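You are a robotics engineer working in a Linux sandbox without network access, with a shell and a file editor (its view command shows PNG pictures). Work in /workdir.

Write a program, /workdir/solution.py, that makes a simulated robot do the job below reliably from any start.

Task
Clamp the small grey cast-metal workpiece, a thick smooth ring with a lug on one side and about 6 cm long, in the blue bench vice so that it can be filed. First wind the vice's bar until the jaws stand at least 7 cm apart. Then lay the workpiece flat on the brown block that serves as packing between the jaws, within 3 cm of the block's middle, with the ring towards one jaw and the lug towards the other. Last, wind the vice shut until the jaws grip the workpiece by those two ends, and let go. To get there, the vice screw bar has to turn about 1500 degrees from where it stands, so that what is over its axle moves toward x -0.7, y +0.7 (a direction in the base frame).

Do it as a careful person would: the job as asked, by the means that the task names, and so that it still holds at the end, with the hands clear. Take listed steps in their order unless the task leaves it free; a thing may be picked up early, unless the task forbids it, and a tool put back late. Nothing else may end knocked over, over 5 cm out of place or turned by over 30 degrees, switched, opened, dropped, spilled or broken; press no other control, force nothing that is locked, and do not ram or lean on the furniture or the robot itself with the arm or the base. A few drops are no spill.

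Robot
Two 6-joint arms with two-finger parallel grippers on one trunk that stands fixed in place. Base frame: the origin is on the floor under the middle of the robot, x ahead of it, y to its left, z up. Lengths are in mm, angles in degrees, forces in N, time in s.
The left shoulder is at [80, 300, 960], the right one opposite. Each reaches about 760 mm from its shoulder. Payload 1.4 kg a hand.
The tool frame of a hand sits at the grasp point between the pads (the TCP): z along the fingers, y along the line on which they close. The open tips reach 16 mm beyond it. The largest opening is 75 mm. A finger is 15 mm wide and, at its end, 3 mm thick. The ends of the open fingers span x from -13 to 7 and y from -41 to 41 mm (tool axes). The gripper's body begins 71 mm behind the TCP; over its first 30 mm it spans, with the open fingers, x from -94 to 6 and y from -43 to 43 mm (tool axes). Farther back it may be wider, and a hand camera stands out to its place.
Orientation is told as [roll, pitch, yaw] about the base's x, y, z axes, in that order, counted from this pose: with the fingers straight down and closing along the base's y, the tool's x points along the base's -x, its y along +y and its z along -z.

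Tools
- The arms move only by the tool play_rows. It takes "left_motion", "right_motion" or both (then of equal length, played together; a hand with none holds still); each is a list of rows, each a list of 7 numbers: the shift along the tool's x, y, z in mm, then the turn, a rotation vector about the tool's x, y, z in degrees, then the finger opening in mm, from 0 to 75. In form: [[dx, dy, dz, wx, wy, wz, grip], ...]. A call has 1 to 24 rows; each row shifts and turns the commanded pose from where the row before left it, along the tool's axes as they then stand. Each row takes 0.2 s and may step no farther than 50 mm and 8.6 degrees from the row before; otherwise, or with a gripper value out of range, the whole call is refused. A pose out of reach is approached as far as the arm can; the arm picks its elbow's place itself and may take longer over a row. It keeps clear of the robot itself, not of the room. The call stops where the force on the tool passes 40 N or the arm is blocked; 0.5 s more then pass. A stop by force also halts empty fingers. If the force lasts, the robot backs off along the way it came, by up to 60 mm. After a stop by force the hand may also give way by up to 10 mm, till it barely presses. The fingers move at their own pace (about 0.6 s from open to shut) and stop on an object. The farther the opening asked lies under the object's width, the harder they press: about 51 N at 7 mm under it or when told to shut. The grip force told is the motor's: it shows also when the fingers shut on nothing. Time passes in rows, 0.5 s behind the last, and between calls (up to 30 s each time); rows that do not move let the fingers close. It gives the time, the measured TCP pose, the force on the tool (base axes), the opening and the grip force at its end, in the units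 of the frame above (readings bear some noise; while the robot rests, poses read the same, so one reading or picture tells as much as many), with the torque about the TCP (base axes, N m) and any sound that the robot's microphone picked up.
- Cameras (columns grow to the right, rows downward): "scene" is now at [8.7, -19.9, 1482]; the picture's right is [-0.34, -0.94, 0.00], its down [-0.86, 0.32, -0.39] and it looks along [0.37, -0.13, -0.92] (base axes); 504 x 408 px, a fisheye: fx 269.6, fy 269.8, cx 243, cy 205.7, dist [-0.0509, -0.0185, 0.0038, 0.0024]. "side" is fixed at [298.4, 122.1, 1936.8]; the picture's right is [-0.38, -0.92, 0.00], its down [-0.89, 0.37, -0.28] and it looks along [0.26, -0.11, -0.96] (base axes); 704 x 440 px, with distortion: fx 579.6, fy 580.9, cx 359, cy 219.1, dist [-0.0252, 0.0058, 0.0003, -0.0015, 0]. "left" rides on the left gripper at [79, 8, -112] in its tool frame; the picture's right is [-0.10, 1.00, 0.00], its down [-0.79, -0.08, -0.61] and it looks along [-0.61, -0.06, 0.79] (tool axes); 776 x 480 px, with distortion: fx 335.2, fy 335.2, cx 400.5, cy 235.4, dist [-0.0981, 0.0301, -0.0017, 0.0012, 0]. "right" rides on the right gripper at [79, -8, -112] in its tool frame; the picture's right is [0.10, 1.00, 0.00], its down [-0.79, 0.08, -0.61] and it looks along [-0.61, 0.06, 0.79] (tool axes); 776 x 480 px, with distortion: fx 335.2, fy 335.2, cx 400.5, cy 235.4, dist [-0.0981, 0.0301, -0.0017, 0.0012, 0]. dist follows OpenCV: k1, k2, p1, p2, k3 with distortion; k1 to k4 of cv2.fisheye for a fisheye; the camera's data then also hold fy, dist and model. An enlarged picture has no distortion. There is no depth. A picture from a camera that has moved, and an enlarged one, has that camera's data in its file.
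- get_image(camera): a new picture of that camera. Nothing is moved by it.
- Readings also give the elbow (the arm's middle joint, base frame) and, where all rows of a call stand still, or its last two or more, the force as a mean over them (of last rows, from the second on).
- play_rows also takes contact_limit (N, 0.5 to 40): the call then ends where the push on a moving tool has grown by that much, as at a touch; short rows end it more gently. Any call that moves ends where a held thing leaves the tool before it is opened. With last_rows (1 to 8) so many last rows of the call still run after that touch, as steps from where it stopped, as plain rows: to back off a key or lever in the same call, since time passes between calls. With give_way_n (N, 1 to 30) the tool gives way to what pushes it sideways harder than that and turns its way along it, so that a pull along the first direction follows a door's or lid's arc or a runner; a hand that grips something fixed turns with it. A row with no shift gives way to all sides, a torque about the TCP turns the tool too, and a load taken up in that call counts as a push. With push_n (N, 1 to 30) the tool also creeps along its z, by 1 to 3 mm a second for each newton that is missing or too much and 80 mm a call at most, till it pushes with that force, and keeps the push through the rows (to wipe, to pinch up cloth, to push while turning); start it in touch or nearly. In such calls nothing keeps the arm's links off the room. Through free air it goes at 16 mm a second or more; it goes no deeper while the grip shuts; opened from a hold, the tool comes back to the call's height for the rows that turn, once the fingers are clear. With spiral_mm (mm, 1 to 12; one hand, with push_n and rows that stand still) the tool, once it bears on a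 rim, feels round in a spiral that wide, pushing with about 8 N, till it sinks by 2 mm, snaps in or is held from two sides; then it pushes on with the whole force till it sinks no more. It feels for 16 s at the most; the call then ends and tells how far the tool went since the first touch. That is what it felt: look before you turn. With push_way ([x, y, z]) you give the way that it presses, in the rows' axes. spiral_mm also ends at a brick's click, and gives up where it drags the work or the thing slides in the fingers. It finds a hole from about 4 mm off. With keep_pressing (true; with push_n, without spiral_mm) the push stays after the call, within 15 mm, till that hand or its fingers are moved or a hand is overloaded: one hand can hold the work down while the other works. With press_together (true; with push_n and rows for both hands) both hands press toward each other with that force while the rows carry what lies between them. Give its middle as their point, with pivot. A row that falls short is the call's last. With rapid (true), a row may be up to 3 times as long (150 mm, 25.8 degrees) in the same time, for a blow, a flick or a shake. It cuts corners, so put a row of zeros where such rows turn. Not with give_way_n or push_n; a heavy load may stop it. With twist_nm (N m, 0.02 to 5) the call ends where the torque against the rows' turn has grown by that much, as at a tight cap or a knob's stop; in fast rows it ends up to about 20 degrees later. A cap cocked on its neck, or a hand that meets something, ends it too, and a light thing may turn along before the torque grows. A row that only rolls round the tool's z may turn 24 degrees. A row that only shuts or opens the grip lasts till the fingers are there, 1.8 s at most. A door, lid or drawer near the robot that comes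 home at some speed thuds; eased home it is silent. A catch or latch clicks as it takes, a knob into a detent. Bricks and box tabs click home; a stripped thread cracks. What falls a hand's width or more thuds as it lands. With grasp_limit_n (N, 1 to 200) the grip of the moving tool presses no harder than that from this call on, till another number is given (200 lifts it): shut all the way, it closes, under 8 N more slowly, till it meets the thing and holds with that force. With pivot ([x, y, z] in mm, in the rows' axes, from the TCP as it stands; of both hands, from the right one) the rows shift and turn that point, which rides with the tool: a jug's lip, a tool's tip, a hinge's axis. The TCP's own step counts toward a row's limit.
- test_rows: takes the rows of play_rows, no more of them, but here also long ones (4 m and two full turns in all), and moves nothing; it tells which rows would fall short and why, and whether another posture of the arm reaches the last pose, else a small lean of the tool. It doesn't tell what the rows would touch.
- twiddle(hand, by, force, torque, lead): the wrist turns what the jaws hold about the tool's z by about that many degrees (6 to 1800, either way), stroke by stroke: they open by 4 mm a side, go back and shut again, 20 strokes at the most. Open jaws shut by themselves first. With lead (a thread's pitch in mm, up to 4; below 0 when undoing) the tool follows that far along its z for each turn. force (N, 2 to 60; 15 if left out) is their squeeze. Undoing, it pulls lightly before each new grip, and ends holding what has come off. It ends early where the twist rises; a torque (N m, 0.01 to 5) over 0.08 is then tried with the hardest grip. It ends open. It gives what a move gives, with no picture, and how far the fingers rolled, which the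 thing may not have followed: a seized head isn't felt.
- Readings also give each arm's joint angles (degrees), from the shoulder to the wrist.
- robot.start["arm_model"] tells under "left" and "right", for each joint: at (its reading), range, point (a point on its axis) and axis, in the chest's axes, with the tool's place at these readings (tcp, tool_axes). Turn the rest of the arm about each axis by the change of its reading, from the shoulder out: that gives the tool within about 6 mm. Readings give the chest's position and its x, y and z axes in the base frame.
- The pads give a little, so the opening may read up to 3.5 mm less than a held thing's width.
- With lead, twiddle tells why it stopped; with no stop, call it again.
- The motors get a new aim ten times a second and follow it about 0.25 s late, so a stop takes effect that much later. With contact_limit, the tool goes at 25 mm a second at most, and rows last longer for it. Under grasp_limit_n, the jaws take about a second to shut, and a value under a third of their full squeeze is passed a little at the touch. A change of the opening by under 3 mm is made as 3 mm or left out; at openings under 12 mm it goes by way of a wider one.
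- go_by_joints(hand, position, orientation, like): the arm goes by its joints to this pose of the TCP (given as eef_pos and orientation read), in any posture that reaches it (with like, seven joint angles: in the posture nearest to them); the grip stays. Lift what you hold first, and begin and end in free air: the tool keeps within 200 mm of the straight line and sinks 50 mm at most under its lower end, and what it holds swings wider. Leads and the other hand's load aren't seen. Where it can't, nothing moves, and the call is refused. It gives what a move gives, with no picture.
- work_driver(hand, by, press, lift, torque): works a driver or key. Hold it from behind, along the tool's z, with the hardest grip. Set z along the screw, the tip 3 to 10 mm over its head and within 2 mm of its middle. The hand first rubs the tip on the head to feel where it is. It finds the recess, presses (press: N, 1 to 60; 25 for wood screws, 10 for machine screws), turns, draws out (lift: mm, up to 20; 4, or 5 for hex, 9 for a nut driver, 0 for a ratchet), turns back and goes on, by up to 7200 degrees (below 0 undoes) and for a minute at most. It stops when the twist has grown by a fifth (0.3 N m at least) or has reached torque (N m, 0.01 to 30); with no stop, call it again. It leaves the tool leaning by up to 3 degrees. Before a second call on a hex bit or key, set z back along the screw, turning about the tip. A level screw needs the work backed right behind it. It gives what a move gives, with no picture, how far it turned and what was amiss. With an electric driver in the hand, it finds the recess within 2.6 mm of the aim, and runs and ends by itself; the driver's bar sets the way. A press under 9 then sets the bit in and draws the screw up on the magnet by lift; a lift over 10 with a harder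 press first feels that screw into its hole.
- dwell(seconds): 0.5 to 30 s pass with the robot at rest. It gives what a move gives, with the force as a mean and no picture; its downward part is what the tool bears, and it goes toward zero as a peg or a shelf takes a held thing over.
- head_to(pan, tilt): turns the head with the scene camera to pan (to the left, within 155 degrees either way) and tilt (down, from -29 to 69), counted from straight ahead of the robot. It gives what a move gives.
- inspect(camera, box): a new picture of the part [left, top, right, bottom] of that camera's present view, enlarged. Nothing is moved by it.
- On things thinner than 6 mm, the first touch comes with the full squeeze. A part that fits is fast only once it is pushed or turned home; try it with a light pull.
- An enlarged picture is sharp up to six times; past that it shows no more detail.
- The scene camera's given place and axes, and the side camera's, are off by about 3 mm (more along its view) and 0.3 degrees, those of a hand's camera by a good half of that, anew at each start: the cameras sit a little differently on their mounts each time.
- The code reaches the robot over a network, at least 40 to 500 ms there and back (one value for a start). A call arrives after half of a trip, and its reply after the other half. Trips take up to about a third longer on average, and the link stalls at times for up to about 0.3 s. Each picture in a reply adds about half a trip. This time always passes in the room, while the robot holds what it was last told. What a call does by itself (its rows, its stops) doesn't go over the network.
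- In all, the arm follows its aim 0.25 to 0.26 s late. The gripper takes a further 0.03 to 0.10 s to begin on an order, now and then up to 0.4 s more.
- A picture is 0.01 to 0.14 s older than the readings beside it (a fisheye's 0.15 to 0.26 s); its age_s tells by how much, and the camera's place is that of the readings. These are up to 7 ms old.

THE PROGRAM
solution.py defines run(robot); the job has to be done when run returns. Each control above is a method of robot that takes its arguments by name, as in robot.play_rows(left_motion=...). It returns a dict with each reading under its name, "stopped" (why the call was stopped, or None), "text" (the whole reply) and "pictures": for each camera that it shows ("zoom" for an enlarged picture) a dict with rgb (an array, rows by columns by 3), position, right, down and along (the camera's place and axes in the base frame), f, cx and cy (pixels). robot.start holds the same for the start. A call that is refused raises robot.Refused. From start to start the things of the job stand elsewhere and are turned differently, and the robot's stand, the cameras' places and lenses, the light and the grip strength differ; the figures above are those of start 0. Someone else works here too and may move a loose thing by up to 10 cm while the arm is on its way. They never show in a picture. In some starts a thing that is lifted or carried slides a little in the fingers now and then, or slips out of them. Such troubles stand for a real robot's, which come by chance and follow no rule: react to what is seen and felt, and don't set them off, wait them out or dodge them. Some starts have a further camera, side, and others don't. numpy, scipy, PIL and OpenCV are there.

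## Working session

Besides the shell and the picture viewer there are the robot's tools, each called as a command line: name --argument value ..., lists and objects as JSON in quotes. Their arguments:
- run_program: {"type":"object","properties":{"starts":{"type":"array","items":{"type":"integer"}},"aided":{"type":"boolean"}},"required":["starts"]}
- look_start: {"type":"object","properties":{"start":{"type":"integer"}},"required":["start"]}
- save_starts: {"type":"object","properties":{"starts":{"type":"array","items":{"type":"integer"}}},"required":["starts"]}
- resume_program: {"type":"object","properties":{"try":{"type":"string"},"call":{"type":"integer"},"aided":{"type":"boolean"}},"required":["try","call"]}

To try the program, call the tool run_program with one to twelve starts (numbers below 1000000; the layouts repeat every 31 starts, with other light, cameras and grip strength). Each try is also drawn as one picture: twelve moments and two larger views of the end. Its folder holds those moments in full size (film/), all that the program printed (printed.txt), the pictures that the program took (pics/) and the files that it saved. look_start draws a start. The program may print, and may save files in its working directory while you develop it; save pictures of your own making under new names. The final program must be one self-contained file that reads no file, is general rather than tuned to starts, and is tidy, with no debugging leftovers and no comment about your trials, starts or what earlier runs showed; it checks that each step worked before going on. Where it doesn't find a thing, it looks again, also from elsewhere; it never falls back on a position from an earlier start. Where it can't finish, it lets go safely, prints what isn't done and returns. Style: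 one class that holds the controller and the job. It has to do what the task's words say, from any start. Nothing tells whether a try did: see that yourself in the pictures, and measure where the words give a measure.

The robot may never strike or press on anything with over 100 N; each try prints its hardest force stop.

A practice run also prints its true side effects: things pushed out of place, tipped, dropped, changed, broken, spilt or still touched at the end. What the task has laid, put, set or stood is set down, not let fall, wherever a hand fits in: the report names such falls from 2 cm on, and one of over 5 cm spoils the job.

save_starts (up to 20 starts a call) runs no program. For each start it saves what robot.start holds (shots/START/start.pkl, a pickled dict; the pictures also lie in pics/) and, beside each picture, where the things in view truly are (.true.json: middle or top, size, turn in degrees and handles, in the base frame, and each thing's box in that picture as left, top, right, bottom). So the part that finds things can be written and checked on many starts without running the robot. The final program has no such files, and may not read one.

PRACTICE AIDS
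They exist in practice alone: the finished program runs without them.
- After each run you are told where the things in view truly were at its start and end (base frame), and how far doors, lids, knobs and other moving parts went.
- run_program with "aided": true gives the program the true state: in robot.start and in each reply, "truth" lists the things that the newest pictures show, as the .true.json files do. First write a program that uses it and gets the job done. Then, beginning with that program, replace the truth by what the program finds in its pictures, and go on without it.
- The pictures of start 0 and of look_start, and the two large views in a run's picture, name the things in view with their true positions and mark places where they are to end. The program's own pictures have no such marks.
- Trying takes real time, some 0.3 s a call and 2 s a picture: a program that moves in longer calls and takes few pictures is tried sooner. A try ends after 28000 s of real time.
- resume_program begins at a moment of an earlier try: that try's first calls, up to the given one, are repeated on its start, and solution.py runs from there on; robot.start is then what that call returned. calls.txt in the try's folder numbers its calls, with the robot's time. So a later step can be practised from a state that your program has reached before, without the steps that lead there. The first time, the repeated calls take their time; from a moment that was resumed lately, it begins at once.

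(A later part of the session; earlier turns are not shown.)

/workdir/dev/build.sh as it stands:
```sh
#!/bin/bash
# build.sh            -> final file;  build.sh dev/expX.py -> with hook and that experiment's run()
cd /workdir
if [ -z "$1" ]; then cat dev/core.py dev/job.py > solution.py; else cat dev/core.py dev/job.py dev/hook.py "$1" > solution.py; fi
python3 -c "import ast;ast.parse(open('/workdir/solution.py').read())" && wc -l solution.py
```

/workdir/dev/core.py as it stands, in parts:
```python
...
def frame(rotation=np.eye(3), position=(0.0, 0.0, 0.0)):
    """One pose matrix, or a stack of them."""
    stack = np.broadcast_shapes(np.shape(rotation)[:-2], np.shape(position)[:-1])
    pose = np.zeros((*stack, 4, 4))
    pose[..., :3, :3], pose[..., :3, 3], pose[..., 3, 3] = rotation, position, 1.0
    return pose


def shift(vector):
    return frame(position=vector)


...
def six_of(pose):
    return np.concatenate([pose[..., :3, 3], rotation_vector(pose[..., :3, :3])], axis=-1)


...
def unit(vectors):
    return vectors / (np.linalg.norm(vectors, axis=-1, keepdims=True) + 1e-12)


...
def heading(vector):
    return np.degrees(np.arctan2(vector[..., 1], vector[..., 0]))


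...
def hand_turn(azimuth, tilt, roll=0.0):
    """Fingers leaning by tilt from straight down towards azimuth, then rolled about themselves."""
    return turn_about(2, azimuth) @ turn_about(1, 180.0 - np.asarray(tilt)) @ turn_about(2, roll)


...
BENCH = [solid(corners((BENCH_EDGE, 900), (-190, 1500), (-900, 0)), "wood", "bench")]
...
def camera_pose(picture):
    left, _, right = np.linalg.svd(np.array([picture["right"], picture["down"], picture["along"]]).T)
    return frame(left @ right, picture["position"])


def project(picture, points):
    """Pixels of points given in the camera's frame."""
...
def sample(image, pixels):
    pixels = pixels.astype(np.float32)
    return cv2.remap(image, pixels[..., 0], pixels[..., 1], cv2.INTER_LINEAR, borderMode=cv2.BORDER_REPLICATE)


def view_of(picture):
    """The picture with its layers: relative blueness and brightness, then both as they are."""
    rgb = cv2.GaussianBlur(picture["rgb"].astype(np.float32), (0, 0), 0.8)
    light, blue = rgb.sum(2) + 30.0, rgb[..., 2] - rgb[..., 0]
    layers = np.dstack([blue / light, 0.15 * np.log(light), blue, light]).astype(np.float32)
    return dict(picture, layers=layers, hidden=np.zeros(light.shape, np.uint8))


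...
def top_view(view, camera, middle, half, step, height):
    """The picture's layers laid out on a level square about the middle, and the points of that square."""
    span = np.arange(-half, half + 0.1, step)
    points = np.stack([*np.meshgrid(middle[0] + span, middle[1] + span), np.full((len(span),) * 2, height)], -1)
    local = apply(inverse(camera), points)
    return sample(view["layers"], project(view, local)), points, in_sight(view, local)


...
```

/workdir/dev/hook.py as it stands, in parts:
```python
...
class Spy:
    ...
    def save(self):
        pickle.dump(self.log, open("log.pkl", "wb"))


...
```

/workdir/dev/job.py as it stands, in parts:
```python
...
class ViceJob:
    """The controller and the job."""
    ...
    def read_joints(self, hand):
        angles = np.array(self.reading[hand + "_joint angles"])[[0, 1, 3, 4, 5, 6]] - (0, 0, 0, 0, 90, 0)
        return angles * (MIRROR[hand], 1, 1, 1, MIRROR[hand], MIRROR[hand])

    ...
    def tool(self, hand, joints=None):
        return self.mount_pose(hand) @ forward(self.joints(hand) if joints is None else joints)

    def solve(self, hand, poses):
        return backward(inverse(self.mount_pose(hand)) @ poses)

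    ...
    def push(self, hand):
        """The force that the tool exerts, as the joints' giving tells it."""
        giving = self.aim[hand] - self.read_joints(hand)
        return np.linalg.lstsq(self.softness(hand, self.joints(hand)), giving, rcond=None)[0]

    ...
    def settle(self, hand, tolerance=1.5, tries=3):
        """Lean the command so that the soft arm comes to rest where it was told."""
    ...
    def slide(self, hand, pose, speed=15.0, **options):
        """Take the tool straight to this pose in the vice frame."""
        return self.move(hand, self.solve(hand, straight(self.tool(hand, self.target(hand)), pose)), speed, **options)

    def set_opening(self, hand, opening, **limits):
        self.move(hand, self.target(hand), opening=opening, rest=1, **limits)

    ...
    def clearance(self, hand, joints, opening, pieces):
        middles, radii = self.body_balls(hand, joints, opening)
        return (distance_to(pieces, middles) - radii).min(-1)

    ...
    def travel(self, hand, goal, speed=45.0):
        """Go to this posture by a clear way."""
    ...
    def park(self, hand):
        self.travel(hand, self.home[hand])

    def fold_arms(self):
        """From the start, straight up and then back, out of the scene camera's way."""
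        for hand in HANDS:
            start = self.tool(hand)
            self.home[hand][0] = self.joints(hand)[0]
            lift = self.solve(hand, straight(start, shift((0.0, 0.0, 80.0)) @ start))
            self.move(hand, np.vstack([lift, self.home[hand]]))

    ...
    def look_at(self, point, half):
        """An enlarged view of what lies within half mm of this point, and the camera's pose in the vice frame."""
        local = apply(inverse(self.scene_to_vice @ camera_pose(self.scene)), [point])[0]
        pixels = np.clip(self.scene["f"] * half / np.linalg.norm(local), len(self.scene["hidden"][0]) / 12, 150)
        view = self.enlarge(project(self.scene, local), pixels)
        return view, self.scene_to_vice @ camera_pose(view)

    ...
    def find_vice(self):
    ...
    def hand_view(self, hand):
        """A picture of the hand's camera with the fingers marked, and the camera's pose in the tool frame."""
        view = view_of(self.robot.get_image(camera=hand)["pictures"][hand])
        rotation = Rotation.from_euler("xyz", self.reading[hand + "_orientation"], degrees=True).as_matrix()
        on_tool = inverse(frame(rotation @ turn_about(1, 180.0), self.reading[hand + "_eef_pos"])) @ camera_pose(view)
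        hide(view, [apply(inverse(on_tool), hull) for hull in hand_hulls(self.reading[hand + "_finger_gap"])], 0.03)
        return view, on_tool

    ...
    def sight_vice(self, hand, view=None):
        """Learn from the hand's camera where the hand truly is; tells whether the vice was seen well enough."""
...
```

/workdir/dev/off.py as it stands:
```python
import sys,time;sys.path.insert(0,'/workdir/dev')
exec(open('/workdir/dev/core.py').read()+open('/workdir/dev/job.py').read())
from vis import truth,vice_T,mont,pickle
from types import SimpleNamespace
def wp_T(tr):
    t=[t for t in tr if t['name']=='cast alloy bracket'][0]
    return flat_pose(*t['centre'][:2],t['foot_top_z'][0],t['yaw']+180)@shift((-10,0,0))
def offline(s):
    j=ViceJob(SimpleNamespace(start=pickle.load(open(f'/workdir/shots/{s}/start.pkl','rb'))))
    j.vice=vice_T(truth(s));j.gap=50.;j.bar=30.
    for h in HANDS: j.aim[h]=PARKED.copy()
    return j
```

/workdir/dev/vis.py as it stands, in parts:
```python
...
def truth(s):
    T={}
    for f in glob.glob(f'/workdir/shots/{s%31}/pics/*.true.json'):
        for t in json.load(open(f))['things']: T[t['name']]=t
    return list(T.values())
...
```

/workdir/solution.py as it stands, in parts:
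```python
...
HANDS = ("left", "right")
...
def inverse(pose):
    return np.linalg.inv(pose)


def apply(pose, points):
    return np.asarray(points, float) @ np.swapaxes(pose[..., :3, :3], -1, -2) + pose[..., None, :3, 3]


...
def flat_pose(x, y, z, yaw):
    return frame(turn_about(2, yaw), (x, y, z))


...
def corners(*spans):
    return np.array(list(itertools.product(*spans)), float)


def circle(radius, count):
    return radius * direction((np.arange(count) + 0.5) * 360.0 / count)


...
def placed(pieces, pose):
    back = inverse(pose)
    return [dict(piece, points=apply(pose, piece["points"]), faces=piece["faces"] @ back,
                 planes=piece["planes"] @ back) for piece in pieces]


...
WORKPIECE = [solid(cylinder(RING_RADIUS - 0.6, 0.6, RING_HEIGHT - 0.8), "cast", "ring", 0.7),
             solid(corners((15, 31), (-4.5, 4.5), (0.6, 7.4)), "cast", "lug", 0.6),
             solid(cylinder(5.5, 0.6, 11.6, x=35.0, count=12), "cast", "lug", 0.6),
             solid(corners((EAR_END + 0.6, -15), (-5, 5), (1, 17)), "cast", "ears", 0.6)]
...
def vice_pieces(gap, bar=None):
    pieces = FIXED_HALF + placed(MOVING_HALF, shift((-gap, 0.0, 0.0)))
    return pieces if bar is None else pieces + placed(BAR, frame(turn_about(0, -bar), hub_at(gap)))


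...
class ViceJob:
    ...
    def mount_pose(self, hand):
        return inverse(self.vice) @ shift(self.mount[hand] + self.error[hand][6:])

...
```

run_program --starts '[1]' --aided true

```text
start 1: the program ran to its end; ended at 66 s after 39 calls; force stops 0; side effects: none; picture: runs/007_start1/film.png
truly, at the start (base frame, mm): vice screw bar middle [425.0, -70.0, 914.0], turned to 3000.0 degrees (shut 0.0, open 200.0); cast alloy bracket middle [577.0, 62.0, 877.0], turned 106.0 degrees; sanding block middle [522.0, -70.0, 945.0], turned -90.0 degrees; front wheel axle middle [580.0, 259.0, 878.0], turned 0.0 degrees; axle nut middle [580.0, 167.0, 878.0], turned 0.0 degrees; greasy drive sprocket middle [640.0, 260.0, 873.0], turned -90.0 degrees; vice jaw middle [500.0, -70.0, 938.0], slid to 50.0 (shut 0.0, open 80.0); kitchen scale tare button middle [794.0, 215.0, 887.0], slid to -0.0 (shut 0.0, open 2.0); red sorting tray middle [770.0, -470.0, 978.0], turned -90.0 degrees
truly, at the end (base frame, mm): vice screw bar middle [403.0, -70.0, 914.0], turned to 4319.4 degrees (shut 0.0, open 200.0); cast alloy bracket middle [577.0, 62.0, 877.0], turned 106.0 degrees; sanding block middle [500.0, -70.0, 945.0], turned -90.0 degrees; vice jaw middle [478.0, -70.0, 938.0], slid to 72.0 (shut 0.0, open 80.0); front wheel axle middle [580.0, 259.0, 878.0], turned 0.0 degrees; axle nut middle [580.0, 167.0, 878.0], turned 0.0 degrees; greasy drive sprocket middle [640.0, 260.0, 873.0], turned -90.0 degrees
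truly, parts that move: vice screw bar turns from 0 (shut) to 200 (open) degrees: 3000 at the start, 3000 to 4319.4 on the way, 4319.4 at the end; vice jaw slides from 0 (shut) to 80 (open) mm: 50 at the start, 50 to 72 on the way, 72 at the end; kitchen scale tare button slides from 0 (shut) to 2 (open) mm: -0 at the start, -0 to -0 on the way, -0 at the end
ay([ 0.3, -0.2,  0.7]))
#20 t=28 cpu=0.0 push_bar: ('by 40 ff 0.10 felt 0.12 finger 45 bar 62 gap 52.6 R 53 x -2.6', [3031.8, 50.5], array([ 0.1,  2.7, -0.5]))
#21 t=30 cpu=0.0 push_bar: ('by 100 ff 0.12 felt 0.27 finger 131 bar 148 gap 54.0 R 42 x -5.2', [3126.9, 52.1], array([ 6.3, -2.4, -6.3]))
#22 t=32 cpu=0.0 push_bar: ('by 100 ff 0.19 felt 0.17 finger 231 bar 248 gap 55.7 R 46 x -5.6', [3219.4, 53.7], array([ 5.9, -6.1, -0.1]))
#23 t=34 cpu=0.0 push_bar: ('by 100 ff 0.18 felt 0.28 finger 310 bar 327 gap 57.0 R 46 x -6.3', [3300.4, 55.0], array([0.9, 3.4, 5.1]))
#24 t=36 cpu=0.0 push_bar: ('by 100 ff 0.23 felt 0.13 finger 414 bar 431 gap 58.8 R 47 x -4.4', [3401.4, 56.7], array([ 0.3,  4.4, -0.1]))
#25 t=38 cpu=0.0 push_bar: ('by 100 ff 0.18 felt 0.20 finger 512 bar 529 gap 60.4 R 45 x -4.8', [3507.4, 58.5], array([ 4.6, -2.6, -4.5]))
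#26 t=40 cpu=0.0 push_bar: ('by 100 ff 0.19 felt 0.18 finger 607 bar 624 gap 62.0 R 58 x -3.7', [3589.0, 59.8], array([ 2.6, -2.8,  2.2]))
#27 t=42 cpu=0.0 push_bar: ('by 100 ff 0.18 felt 0.23 finger 689 bar 706 gap 63.3 R 41 x -7.3', [3682.5, 61.4], array([1.5, 3.8, 4.9]))
#28 t=44 cpu=0.0 push_bar: ('by 100 ff 0.21 felt 0.16 finger 787 bar 804 gap 65.0 R 52 x -3.9', [3769.7, 62.8], array([ 0.9,  3.4, -1.8]))
#29 t=46 cpu=0.0 push_bar: ('by 100 ff 0.18 felt 0.23 finger 884 bar 901 gap 66.6 R 42 x -5.5', [3882.5, 64.7], array([ 6. , -4.1, -5.4]))
#30 t=48 cpu=0.0 push_bar: ('by 100 ff 0.20 felt 0.17 finger 975 bar 992 gap 68.1 R 55 x -2.3', [3956.1, 65.9], array([ 1.9, -2.6,  2.4]))
#31 t=50 cpu=0.0 push_bar: ('by 100 ff 0.19 felt 0.23 finger 1061 bar 1078 gap 69.5 R 41 x -6.5', [4055.1, 67.6], array([1.1, 4.3, 4.4]))
#32 t=52 cpu=0.0 push_bar: ('by 100 ff 0.21 felt 0.15 finger 1156 bar 1173 gap 71.1 R 49 x -3.3', [4138.4, 69.0], array([ 0.3,  3.5, -2.2]))
#33 t=54 cpu=0.0 push_bar: ('by 100 ff 0.18 felt 0.22 finger 1254 bar 1271 gap 72.8 R 42 x -5.5', [4253.5, 70.9], array([ 6.1, -4.7, -4.6]))
#34 t=56 cpu=0.0 push_bar: ('by 100 ff 0.20 felt 0.25 finger 1337 bar 1354 gap 74.1 R 53 x -2.1', [4318.3, 72.0], array([ 2.2, -3. ,  4.3]))
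#35 t=57 cpu=0.0 push_bar: ('by 0 ff 0.00 felt 0.08 finger 1336 bar 1354 gap 74.1 R 59 x -1.7', [4319.4, 72.0], array([ 1.8, -1.5,  1.1]))
#36 t=59 cpu=0.0 push_bar: ('by -36 ff 0.00 felt 0.02 finger 1307 bar 1354 gap 74.1 R 60 x -1.4', [4319.4, 72.0], array([ 1.6, -0.4,  0. ]))
believed 74.1 94.2324803119011
#39 t=65 cpu=0.1 measure_vice: (np.float64(73.9), np.float64(90.0), [4319.4, 72.0])
```

```bash
cd /workdir
cat > dev/t_lay.py <<'EOF'
from off import *
import glob,json
ims=[]
for s in range(31):
    j=offline(s);B=inverse(j.vice);im=np.full((330,300,3),235,np.uint8)
    def px(P): P=np.atleast_2d(P);return np.c_[200-P[:,1]*.4+30,230-P[:,0]*.5*.8].astype(np.int32)
    cv2.rectangle(im,(0,0),tuple(px([-12,-190])[0].tolist()),(200,190,170),-1)
    for p in vice_pieces(78.,90.): cv2.polylines(im,[cv2.convexHull(px(p['points']))],True,(0,0,200),1)
    seen={}
    for f in glob.glob(f'/workdir/shots/{s}/**/*.true.json',recursive=True)+glob.glob(f'/workdir/shots/{s+31}/**/*.true.json',recursive=True):
        t=json.load(open(f));t=t if isinstance(t,list) else t.get('things')
        for x in t: seen[x['name']]=x
    for n,t in seen.items():
        if 'size' in t and 'centre' in t and 'yaw' in t and n not in('sanding block','cast alloy bracket') and 'vice' not in n:
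            a,b,c=np.array(t['size'])/2
            P=apply(B@flat_pose(*t['centre'],t['yaw']),corners((-a,a),(-b,b),(0,)))
            cv2.polylines(im,[cv2.convexHull(px(P))],True,(0,120,0),1)
            if s==1: print(n,t['size'],P.mean(0).round())
    W=B@wp_T(truth(s))
    for p in placed(WORKPIECE,W): cv2.fillConvexPoly(im,cv2.convexHull(px(p['points'])),(220,0,0))
    for h in HANDS:
        m=j.mount_pose(h)[:3,3]
        for r in (600,670): cv2.circle(im,tuple(px(m)[0].tolist()),int(r*.4),(120,120,120) if h=='left' else (255,150,0),1)
    cv2.putText(im,str(s),(5,320),0,.7,(0,0,0),2);ims.append(im[40:,:])
ims+=[ims[0]*0]*4
cv2.imwrite('/workdir/v/lay.png',np.vstack([np.hstack(ims[k:k+7]) for k in range(0,35,7)])[...,::-1])
EOF
OMP_NUM_THREADS=1 python3 dev/t_lay.py
```

```text
front wheel axle [22.0, 19.0, 198.0] [ 33. 329.  10.]
axle nut [22.0, 19.0, 10.0] [ 33. 237.  10.]
greasy drive sprocket [75.0, 74.0, 10.0] [ 93. 330.   5.]
red sorting tray [116.0, 116.0, 36.0] [ 223. -400.  110.]
```

View /workdir/v/lay.png

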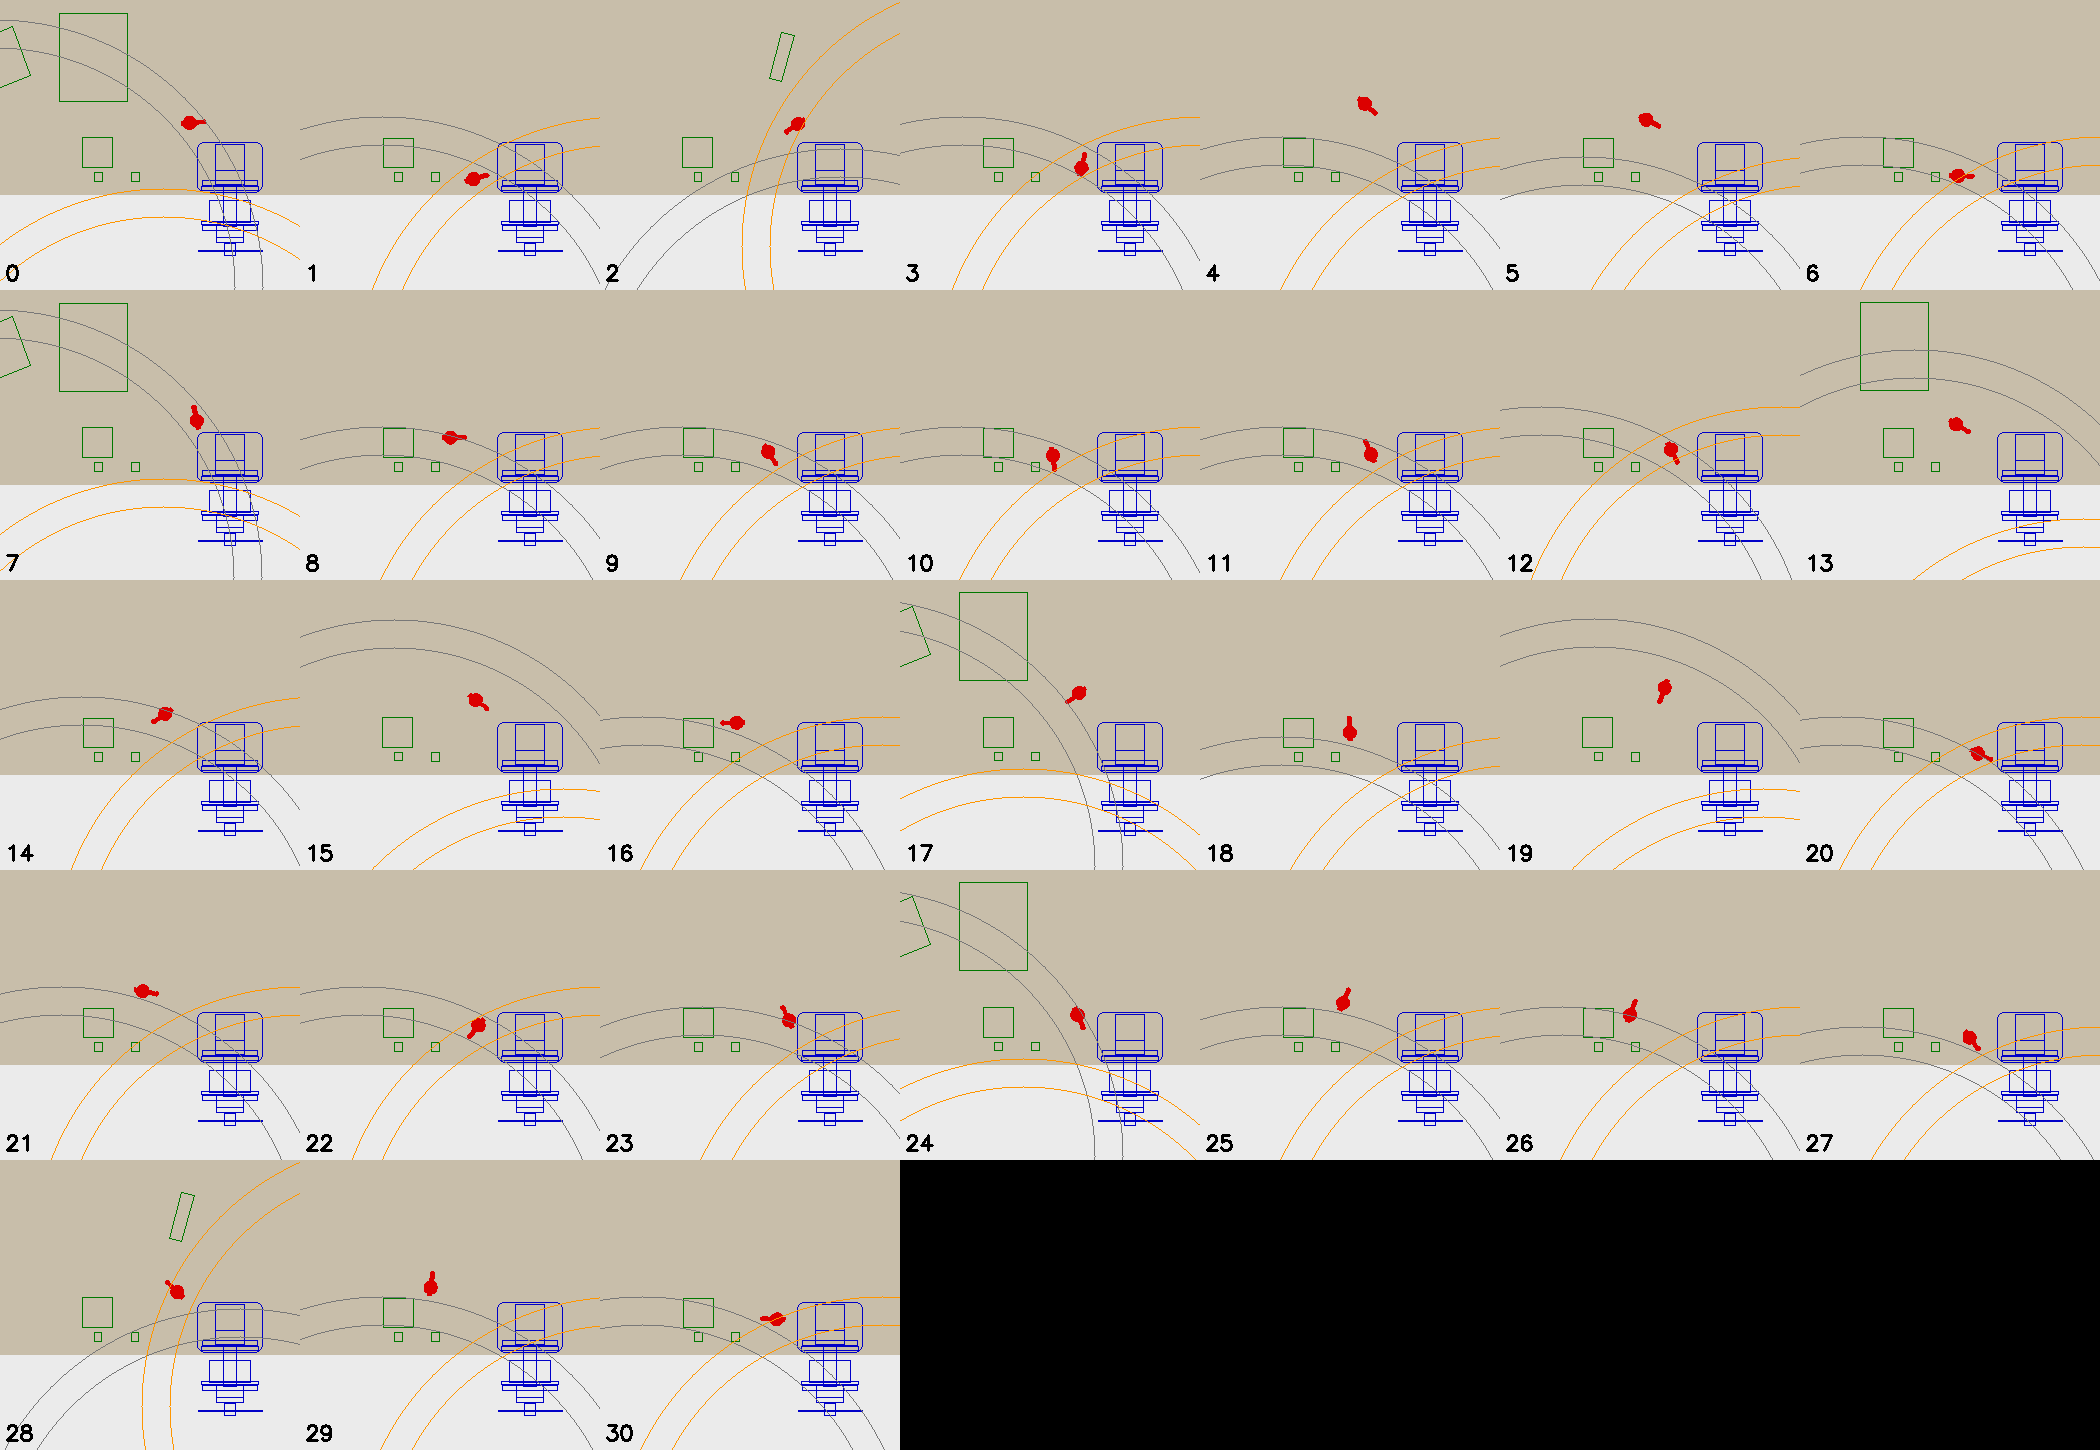

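```bash
cd /workdir && python3 - <<'EOF'
import pickle,glob
for f in sorted(glob.glob('runs/005_*/log.pkl'))[:1]:
    L=pickle.load(open(f,'rb'))
    print(f,[(e['tag'],e['cam'],e['pic']['rgb'].shape,round(e['pic']['f'])) for e in L])
EOF
cat >> dev/job.py <<'EOF'
EOF
cat > dev/exp2.py <<'EOF'


def run(robot):
    spy = Spy(robot)
    j = spy.job = ViceJob(spy)
    try:
        j.fold_arms(); j.find_vice()
        for p in ((90, 190, 10), (90, 390, 10), (280, 190, 10)):
            j.look_at(p, 130.0)
        j.look_at((130, 250, 10), 230.0)
    except Exception:
        traceback.print_exc(file=__import__("sys").stdout)
    spy.save()
EOF
dev/build.sh dev/exp2.py
```

```text
runs/005_start0/log.pkl [('scene', 'scene', (408, 504, 3), 270), ('vice', 'zoom', (504, 504, 3), 1181), ('wp', 'zoom', (504, 504, 3), 1866), ('vice', 'zoom', (442, 704, 3), 1507), ('wp', 'zoom', (442, 704, 3), 3460)]
1103 solution.py
```

run_program --starts '[26,7,28,4,23]'

```text
start 26: the program ran to its end; ended at 13 s after 12 calls; force stops 0; side effects: none; picture: runs/008_start26/film.png
truly, at the start (base frame, mm): vice screw bar middle [475.0, -120.0, 914.0], turned to 3000.0 degrees (shut 0.0, open 200.0); cast alloy bracket middle [720.0, 126.0, 877.0], turned 160.0 degrees; sanding block middle [572.0, -120.0, 945.0], turned -90.0 degrees; vice jaw middle [550.0, -120.0, 938.0], slid to 50.0 (shut 0.0, open 80.0); front wheel axle middle [630.0, 209.0, 878.0], turned 0.0 degrees; axle nut middle [630.0, 117.0, 878.0], turned 0.0 degrees; greasy drive sprocket middle [690.0, 210.0, 873.0], turned -90.0 degrees
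truly, at the end (base frame, mm): vice screw bar middle [475.0, -120.0, 914.0], turned to 3000.0 degrees (shut 0.0, open 200.0); cast alloy bracket middle [720.0, 126.0, 877.0], turned 160.0 degrees; sanding block middle [572.0, -120.0, 945.0], turned -90.0 degrees; vice jaw middle [550.0, -120.0, 938.0], slid to 50.0 (shut 0.0, open 80.0); front wheel axle middle [630.0, 209.0, 878.0], turned 0.0 degrees
truly, parts that move: vice screw bar turns from 0 (shut) to 200 (open) degrees: 3000 at the start, 3000 to 3000 on the way, 3000 at the end; vice jaw slides from 0 (shut) to 80 (open) mm: 50 at the start, 50 to 50 on the way, 50 at the end
#8 t=10 cpu=1.4 find_vice: (array([ 600.8, -117.8,  867.8,    0. ,    0. ,   -0.1]), np.float64(52.0), np.float64(30.0))

start 7: the program ran to its end; ended at 12 s after 13 calls; force stops 0; side effects: none; picture: runs/008_start7/film.png
truly, at the start (base frame, mm): vice screw bar middle [562.0, -32.0, 914.0], turned to 3000.0 degrees (shut 0.0, open 200.0); cast alloy bracket middle [700.0, 226.0, 877.0], turned -124.0 degrees; sanding block middle [631.0, 37.0, 945.0], turned -45.0 degrees; front wheel axle middle [439.0, 310.0, 878.0], turned 45.0 degrees; greasy drive sprocket middle [481.0, 354.0, 873.0], turned -45.0 degrees; axle nut middle [504.0, 245.0, 878.0], turned 45.0 degrees; kitchen scale tare button middle [622.0, 431.0, 887.0], slid to -0.0 (shut 0.0, open 2.0); vice jaw middle [615.0, 21.0, 938.0], slid to 50.0 (shut 0.0, open 80.0); kitchen scale middle [643.0, 530.0, 877.0], turned -45.0 degrees; round engine cover middle [466.0, 697.0, 877.0], turned -25.0 degrees
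truly, at the end (base frame, mm): vice screw bar middle [562.0, -32.0, 914.0], turned to 3000.0 degrees (shut 0.0, open 200.0); cast alloy bracket middle [700.0, 226.0, 877.0], turned -124.0 degrees; sanding block middle [631.0, 37.0, 945.0], turned -45.0 degrees; front wheel axle middle [439.0, 310.0, 878.0], turned 45.0 degrees; greasy drive sprocket middle [481.0, 354.0, 873.0], turned -45.0 degrees; axle nut middle [504.0, 245.0, 878.0], turned 45.0 degrees; kitchen scale tare button middle [622.0, 431.0, 887.0], slid to -0.0 (shut 0.0, open 2.0); round engine cover middle [466.0, 697.0, 877.0], turned -25.0 degrees
truly, parts that move: vice screw bar turns from 0 (shut) to 200 (open) degrees: 3000 at the start, 3000 to 3000 on the way, 3000 at the end; kitchen scale tare button slides from 0 (shut) to 2 (open) mm: -0 at the start, -0 to -0 on the way, -0 at the end; vice jaw slides from 0 (shut) to 80 (open) mm: 50 at the start, 50 to 50 on the way, 50 at the end
#9 t=10 cpu=1.3 find_vice: (array([646.7,  58. , 862.5,   0. ,   0. ,  45.3]), np.float64(51.6), np.float64(30.0))

start 28: the program ran to its end; ended at 11 s after 12 calls; force stops 0; side effects: none; picture: runs/008_start28/film.png
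truly, at the start (base frame, mm): vice screw bar middle [392.0, 4.0, 914.0], turned to 3000.0 degrees (shut 0.0, open 200.0); cast alloy bracket middle [684.0, -92.0, 877.0], turned 180.0 degrees; sanding block middle [461.0, -65.0, 945.0], turned -135.0 degrees; red sorting tray middle [354.0, -523.0, 978.0], turned -135.0 degrees; vice jaw middle [445.0, -49.0, 938.0], slid to 50.0 (shut 0.0, open 80.0); yellow sorting tray middle [258.0, -619.0, 978.0], turned -131.0 degrees; axle nut middle [670.0, 62.0, 878.0], turned -45.0 degrees; front wheel axle middle [735.0, 127.0, 878.0], turned -45.0 degrees; degreaser spray bottle middle [502.0, -658.0, 1072.0], turned -135.0 degrees; rusty exhaust hanger middle [799.0, -233.0, 885.0], turned -60.0 degrees; top tool cabinet drawer middle [203.0, -670.0, 863.0], slid to 0.0 (shut 0.0, open 375.0); greasy drive sprocket middle [778.0, 85.0, 873.0], turned -135.0 degrees; bench grinder switch middle [831.0, -364.0, 896.0], turned to -7.0 degrees (shut -7.0, open 7.0); second tool cabinet drawer middle [203.0, -670.0, 755.0], slid to 0.0 (shut 0.0, open 375.0); degreaser spray bottle trigger middle [524.0, -636.0, 1140.0], turned to -0.0 degrees (shut 0.0, open 20.0)
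truly, at the end (base frame, mm): vice screw bar middle [392.0, 4.0, 914.0], turned to 3000.0 degrees (shut 0.0, open 200.0); cast alloy bracket middle [684.0, -92.0, 877.0], turned 180.0 degrees; sanding block middle [461.0, -65.0, 945.0], turned -135.0 degrees; red sorting tray middle [354.0, -523.0, 978.0], turned -135.0 degrees; yellow sorting tray middle [258.0, -619.0, 978.0], turned -131.0 degrees; vice jaw middle [445.0, -49.0, 938.0], slid to 50.0 (shut 0.0, open 80.0); degreaser spray bottle trigger middle [524.0, -636.0, 1140.0], turned to -0.0 degrees (shut 0.0, open 20.0); degreaser spray bottle middle [502.0, -658.0, 1072.0], turned -135.0 degrees; top tool cabinet drawer middle [203.0, -670.0, 863.0], slid to 0.0 (shut 0.0, open 375.0); green sorting tray middle [163.0, -714.0, 978.0], turned -127.0 degrees
truly, parts that move: vice screw bar turns from 0 (shut) to 200 (open) degrees: 3000 at the start, 3000 to 3000 on the way, 3000 at the end; vice jaw slides from 0 (shut) to 80 (open) mm: 50 at the start, 50 to 50 on the way, 50 at the end; top tool cabinet drawer slides from 0 (shut) to 375 (open) mm: 0 at the start, 0 to 0 on the way, 0 at the end; bench grinder switch turns from -7 (shut) to 7 (open) degrees: -7 at the start, -7 to -7 on the way, -7 at the end; second tool cabinet drawer slides from 0 (shut) to 375 (open) mm: 0 at the start, 0 to 0 on the way, 0 at the end; degreaser spray bottle trigger turns from 0 (shut) to 20 (open) degrees: -0 at the start, -0 to -0 on the way, -0 at the end
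#8 t=9 cpu=1.6 find_vice: (array([485.6, -85.9, 864.7,   0. ,   0. , -44.9]), np.float64(50.7), np.float64(33.0))

start 4: the program ran to its end; ended at 10 s after 12 calls; force stops 0; side effects: none; picture: runs/008_start4/film.png
truly, at the start (base frame, mm): vice screw bar middle [475.0, -70.0, 914.0], turned to 3000.0 degrees (shut 0.0, open 200.0); cast alloy bracket middle [806.0, 86.0, 877.0], turned 48.0 degrees; sanding block middle [572.0, -70.0, 945.0], turned -90.0 degrees; front wheel axle middle [630.0, 259.0, 878.0], turned 0.0 degrees; axle nut middle [630.0, 167.0, 878.0], turned 0.0 degrees; vice jaw middle [550.0, -70.0, 938.0], slid to 50.0 (shut 0.0, open 80.0); greasy drive sprocket middle [690.0, 260.0, 873.0], turned -90.0 degrees
truly, at the end (base frame, mm): vice screw bar middle [475.0, -70.0, 914.0], turned to 3000.0 degrees (shut 0.0, open 200.0); cast alloy bracket middle [806.0, 86.0, 877.0], turned 48.0 degrees; sanding block middle [572.0, -70.0, 945.0], turned -90.0 degrees; vice jaw middle [550.0, -70.0, 938.0], slid to 50.0 (shut 0.0, open 80.0); front wheel axle middle [630.0, 259.0, 878.0], turned 0.0 degrees; axle nut middle [630.0, 167.0, 878.0], turned 0.0 degrees
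truly, parts that move: vice screw bar turns from 0 (shut) to 200 (open) degrees: 3000 at the start, 3000 to 3000 on the way, 3000 at the end; vice jaw slides from 0 (shut) to 80 (open) mm: 50 at the start, 50 to 50 on the way, 50 at the end
#8 t=9 cpu=1.5 find_vice: (array([591. , -72.7, 870. ,   0. ,   0. ,  -0.3]), np.float64(52.4), np.float64(30.0))

start 23: the program ran to its end; ended at 9 s after 12 calls; force stops 0; side effects: none; picture: runs/008_start23/film.png
truly, at the start (base frame, mm): vice screw bar middle [475.0, -20.0, 914.0], turned to 3000.0 degrees (shut 0.0, open 200.0); cast alloy bracket middle [705.0, 87.0, 877.0], turned -155.0 degrees; sanding block middle [572.0, -20.0, 945.0], turned -90.0 degrees; front wheel axle middle [630.0, 309.0, 878.0], turned 0.0 degrees; axle nut middle [630.0, 217.0, 878.0], turned 0.0 degrees; greasy drive sprocket middle [690.0, 310.0, 873.0], turned -90.0 degrees; vice jaw middle [550.0, -20.0, 938.0], slid to 50.0 (shut 0.0, open 80.0); red sorting tray middle [820.0, -420.0, 978.0], turned -90.0 degrees; kitchen scale tare button middle [844.0, 265.0, 887.0], slid to -0.0 (shut 0.0, open 2.0)
truly, at the end (base frame, mm): vice screw bar middle [475.0, -20.0, 914.0], turned to 3000.0 degrees (shut 0.0, open 200.0); cast alloy bracket middle [705.0, 87.0, 877.0], turned -155.0 degrees; sanding block middle [572.0, -20.0, 945.0], turned -90.0 degrees; front wheel axle middle [630.0, 309.0, 878.0], turned 0.0 degrees; vice jaw middle [550.0, -20.0, 938.0], slid to 50.0 (shut 0.0, open 80.0); axle nut middle [630.0, 217.0, 878.0], turned 0.0 degrees
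truly, parts that move: vice screw bar turns from 0 (shut) to 200 (open) degrees: 3000 at the start, 3000 to 3000 on the way, 3000 at the end; vice jaw slides from 0 (shut) to 80 (open) mm: 50 at the start, 50 to 50 on the way, 50 at the end; kitchen scale tare button slides from 0 (shut) to 2 (open) mm: -0 at the start, -0 to -0 on the way, -0 at the end
#8 t=8 cpu=1.5 find_vice: (array([595.7, -24.1, 869.8,   0. ,   0. ,  -0.1]), np.float64(52.3), np.float64(30.0))
```

```bash
cd /workdir && cat > dev/t_top.py <<'EOF'
from off import *
ims=[]
for s in (26,7,28,4,23):
    L=pickle.load(open(f'/workdir/runs/008_start{s}/log.pkl','rb'));e=L[-1]
    v=view_of(e['reply']['pictures']['zoom']);cam=e['state']['scene_to_vice']@camera_pose(v)
    lay,P,vis=top_view(v,cam,(130,250),200,1.0,5.)
    rgb=sample(v['rgb'],project(v,apply(inverse(cam),P)))
    g=lay[...,1]/.15;t=lay[...,0]
    a=np.abs(g-cv2.GaussianBlur(g,(0,0),6));a=cv2.GaussianBlur(a,(0,0),3)
    b=t-np.median(t);b=cv2.GaussianBlur(b,(0,0),2)
    ims.append(np.vstack([rgb,np.dstack([np.clip(a/np.median(a)*25,0,255)]*3).astype(np.uint8),np.dstack([np.clip(128+b*2000,0,255)]*3).astype(np.uint8)]))
cv2.imwrite('/workdir/v/top.png',np.hstack(ims)[...,::-1])
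EOF
OMP_NUM_THREADS=1 python3 dev/t_top.py
```

```text
(no output)
```

View /workdir/v/top.png

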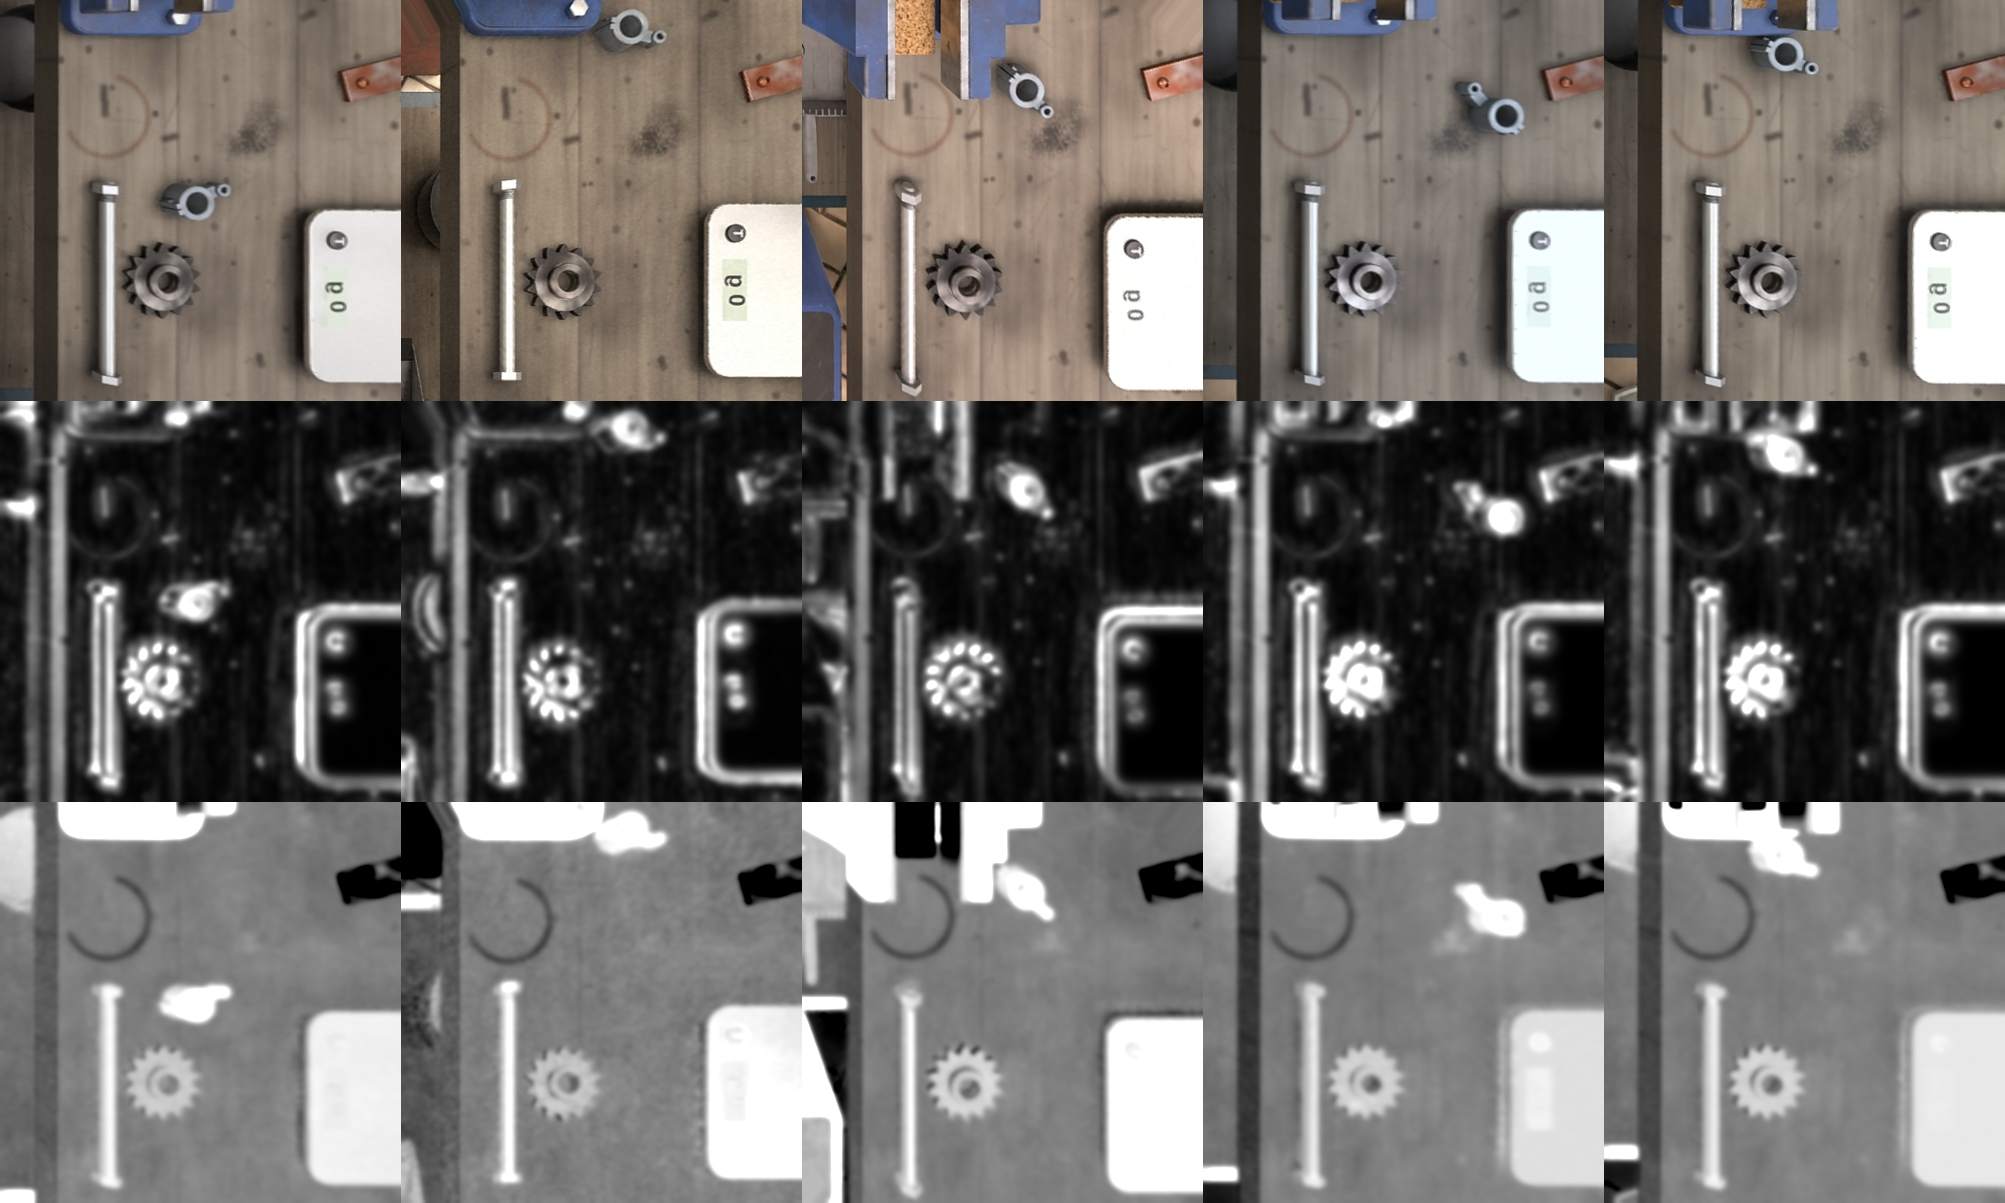

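```bash
cd /workdir
cat > dev/exp3.py <<'EOF'


def true_piece(j):
    t = j.robot.truth["cast alloy bracket"]
    return flat_pose(*t["centre"][:2], t["foot_top_z"][0], t["yaw"] + 180) @ shift((-10, 0, 0))


def run(robot):
    spy = Spy(robot)
    j = spy.job = ViceJob(spy)
    try:
        j.fold_arms(); j.find_vice()
        hand = "left"
        j.set_opening(hand, 0)
        # camera test
        R = hand_turn(-20, 72, 0)
        j.travel(hand, j.solve(hand, frame(R, (150, 130, 95))))
        j.settle(hand); j.sight_vice(hand); j.sight_vice(hand)
        for z in (75, 65, 60, 55, 50, 45, 40, 35):
            j.slide(hand, frame(R, (150, 130, z)))
            print(z, "tcp", j.tool(hand)[:3, 3], "cam", apply(j.tool(hand), [(85.5, 8, -120.5)])[0], "give", j.aim[hand] - j.read_joints(hand), j.push(hand))
        j.slide(hand, frame(R, (150, 130, 95)))
        j.park(hand)
        j.look_at((200, 160, 10), 130)
        P = inverse(j.vice) @ true_piece(j)
        mount = j.mount_pose(hand)[:3, 3]
        out = unit((P[:3, 3] - mount) * (1, 1, 0)); az = heading(out)
        print("piece", six_of(P), "r", np.linalg.norm((P[:3, 3] - mount)[:2]))
        R = hand_turn(az + 4, 73, 58)
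        tip = np.array([6.5, -3.0, 16.0])
        def pose(f, z): return frame(R, P[:3, 3] * (1, 1, 0) + out * f + (0, 0, z) - R @ tip)
        print("joints", j.solve(hand, pose(-11, 18)), j.clearance(hand, j.solve(hand, pose(-11, 18)), 0, BENCH))
        j.travel(hand, j.solve(hand, pose(-40, 50))); j.settle(hand); j.sight_vice(hand)
        j.slide(hand, pose(-12, 28)); j.settle(hand); j.sight_vice(hand)
        for f, z in ((-10, 28), (-10, 20), (-10, 14), (-10, 8), (-20, 8), (-30, 8), (-45, 8), (-45, 40)):
            j.slide(hand, pose(f, z), 6.0)
            j.hand_view(hand)
            print(f, z, "tip", apply(j.tool(hand), [tip])[0], "give", j.aim[hand] - j.read_joints(hand), j.push(hand), "elbow", j.aim[hand][2].round(), "piece", six_of(inverse(j.vice) @ true_piece(j)))
    except Exception:
        traceback.print_exc(file=__import__("sys").stdout)
    spy.save()
EOF
dev/build.sh dev/exp3.py
```

```text
1131 solution.py
```

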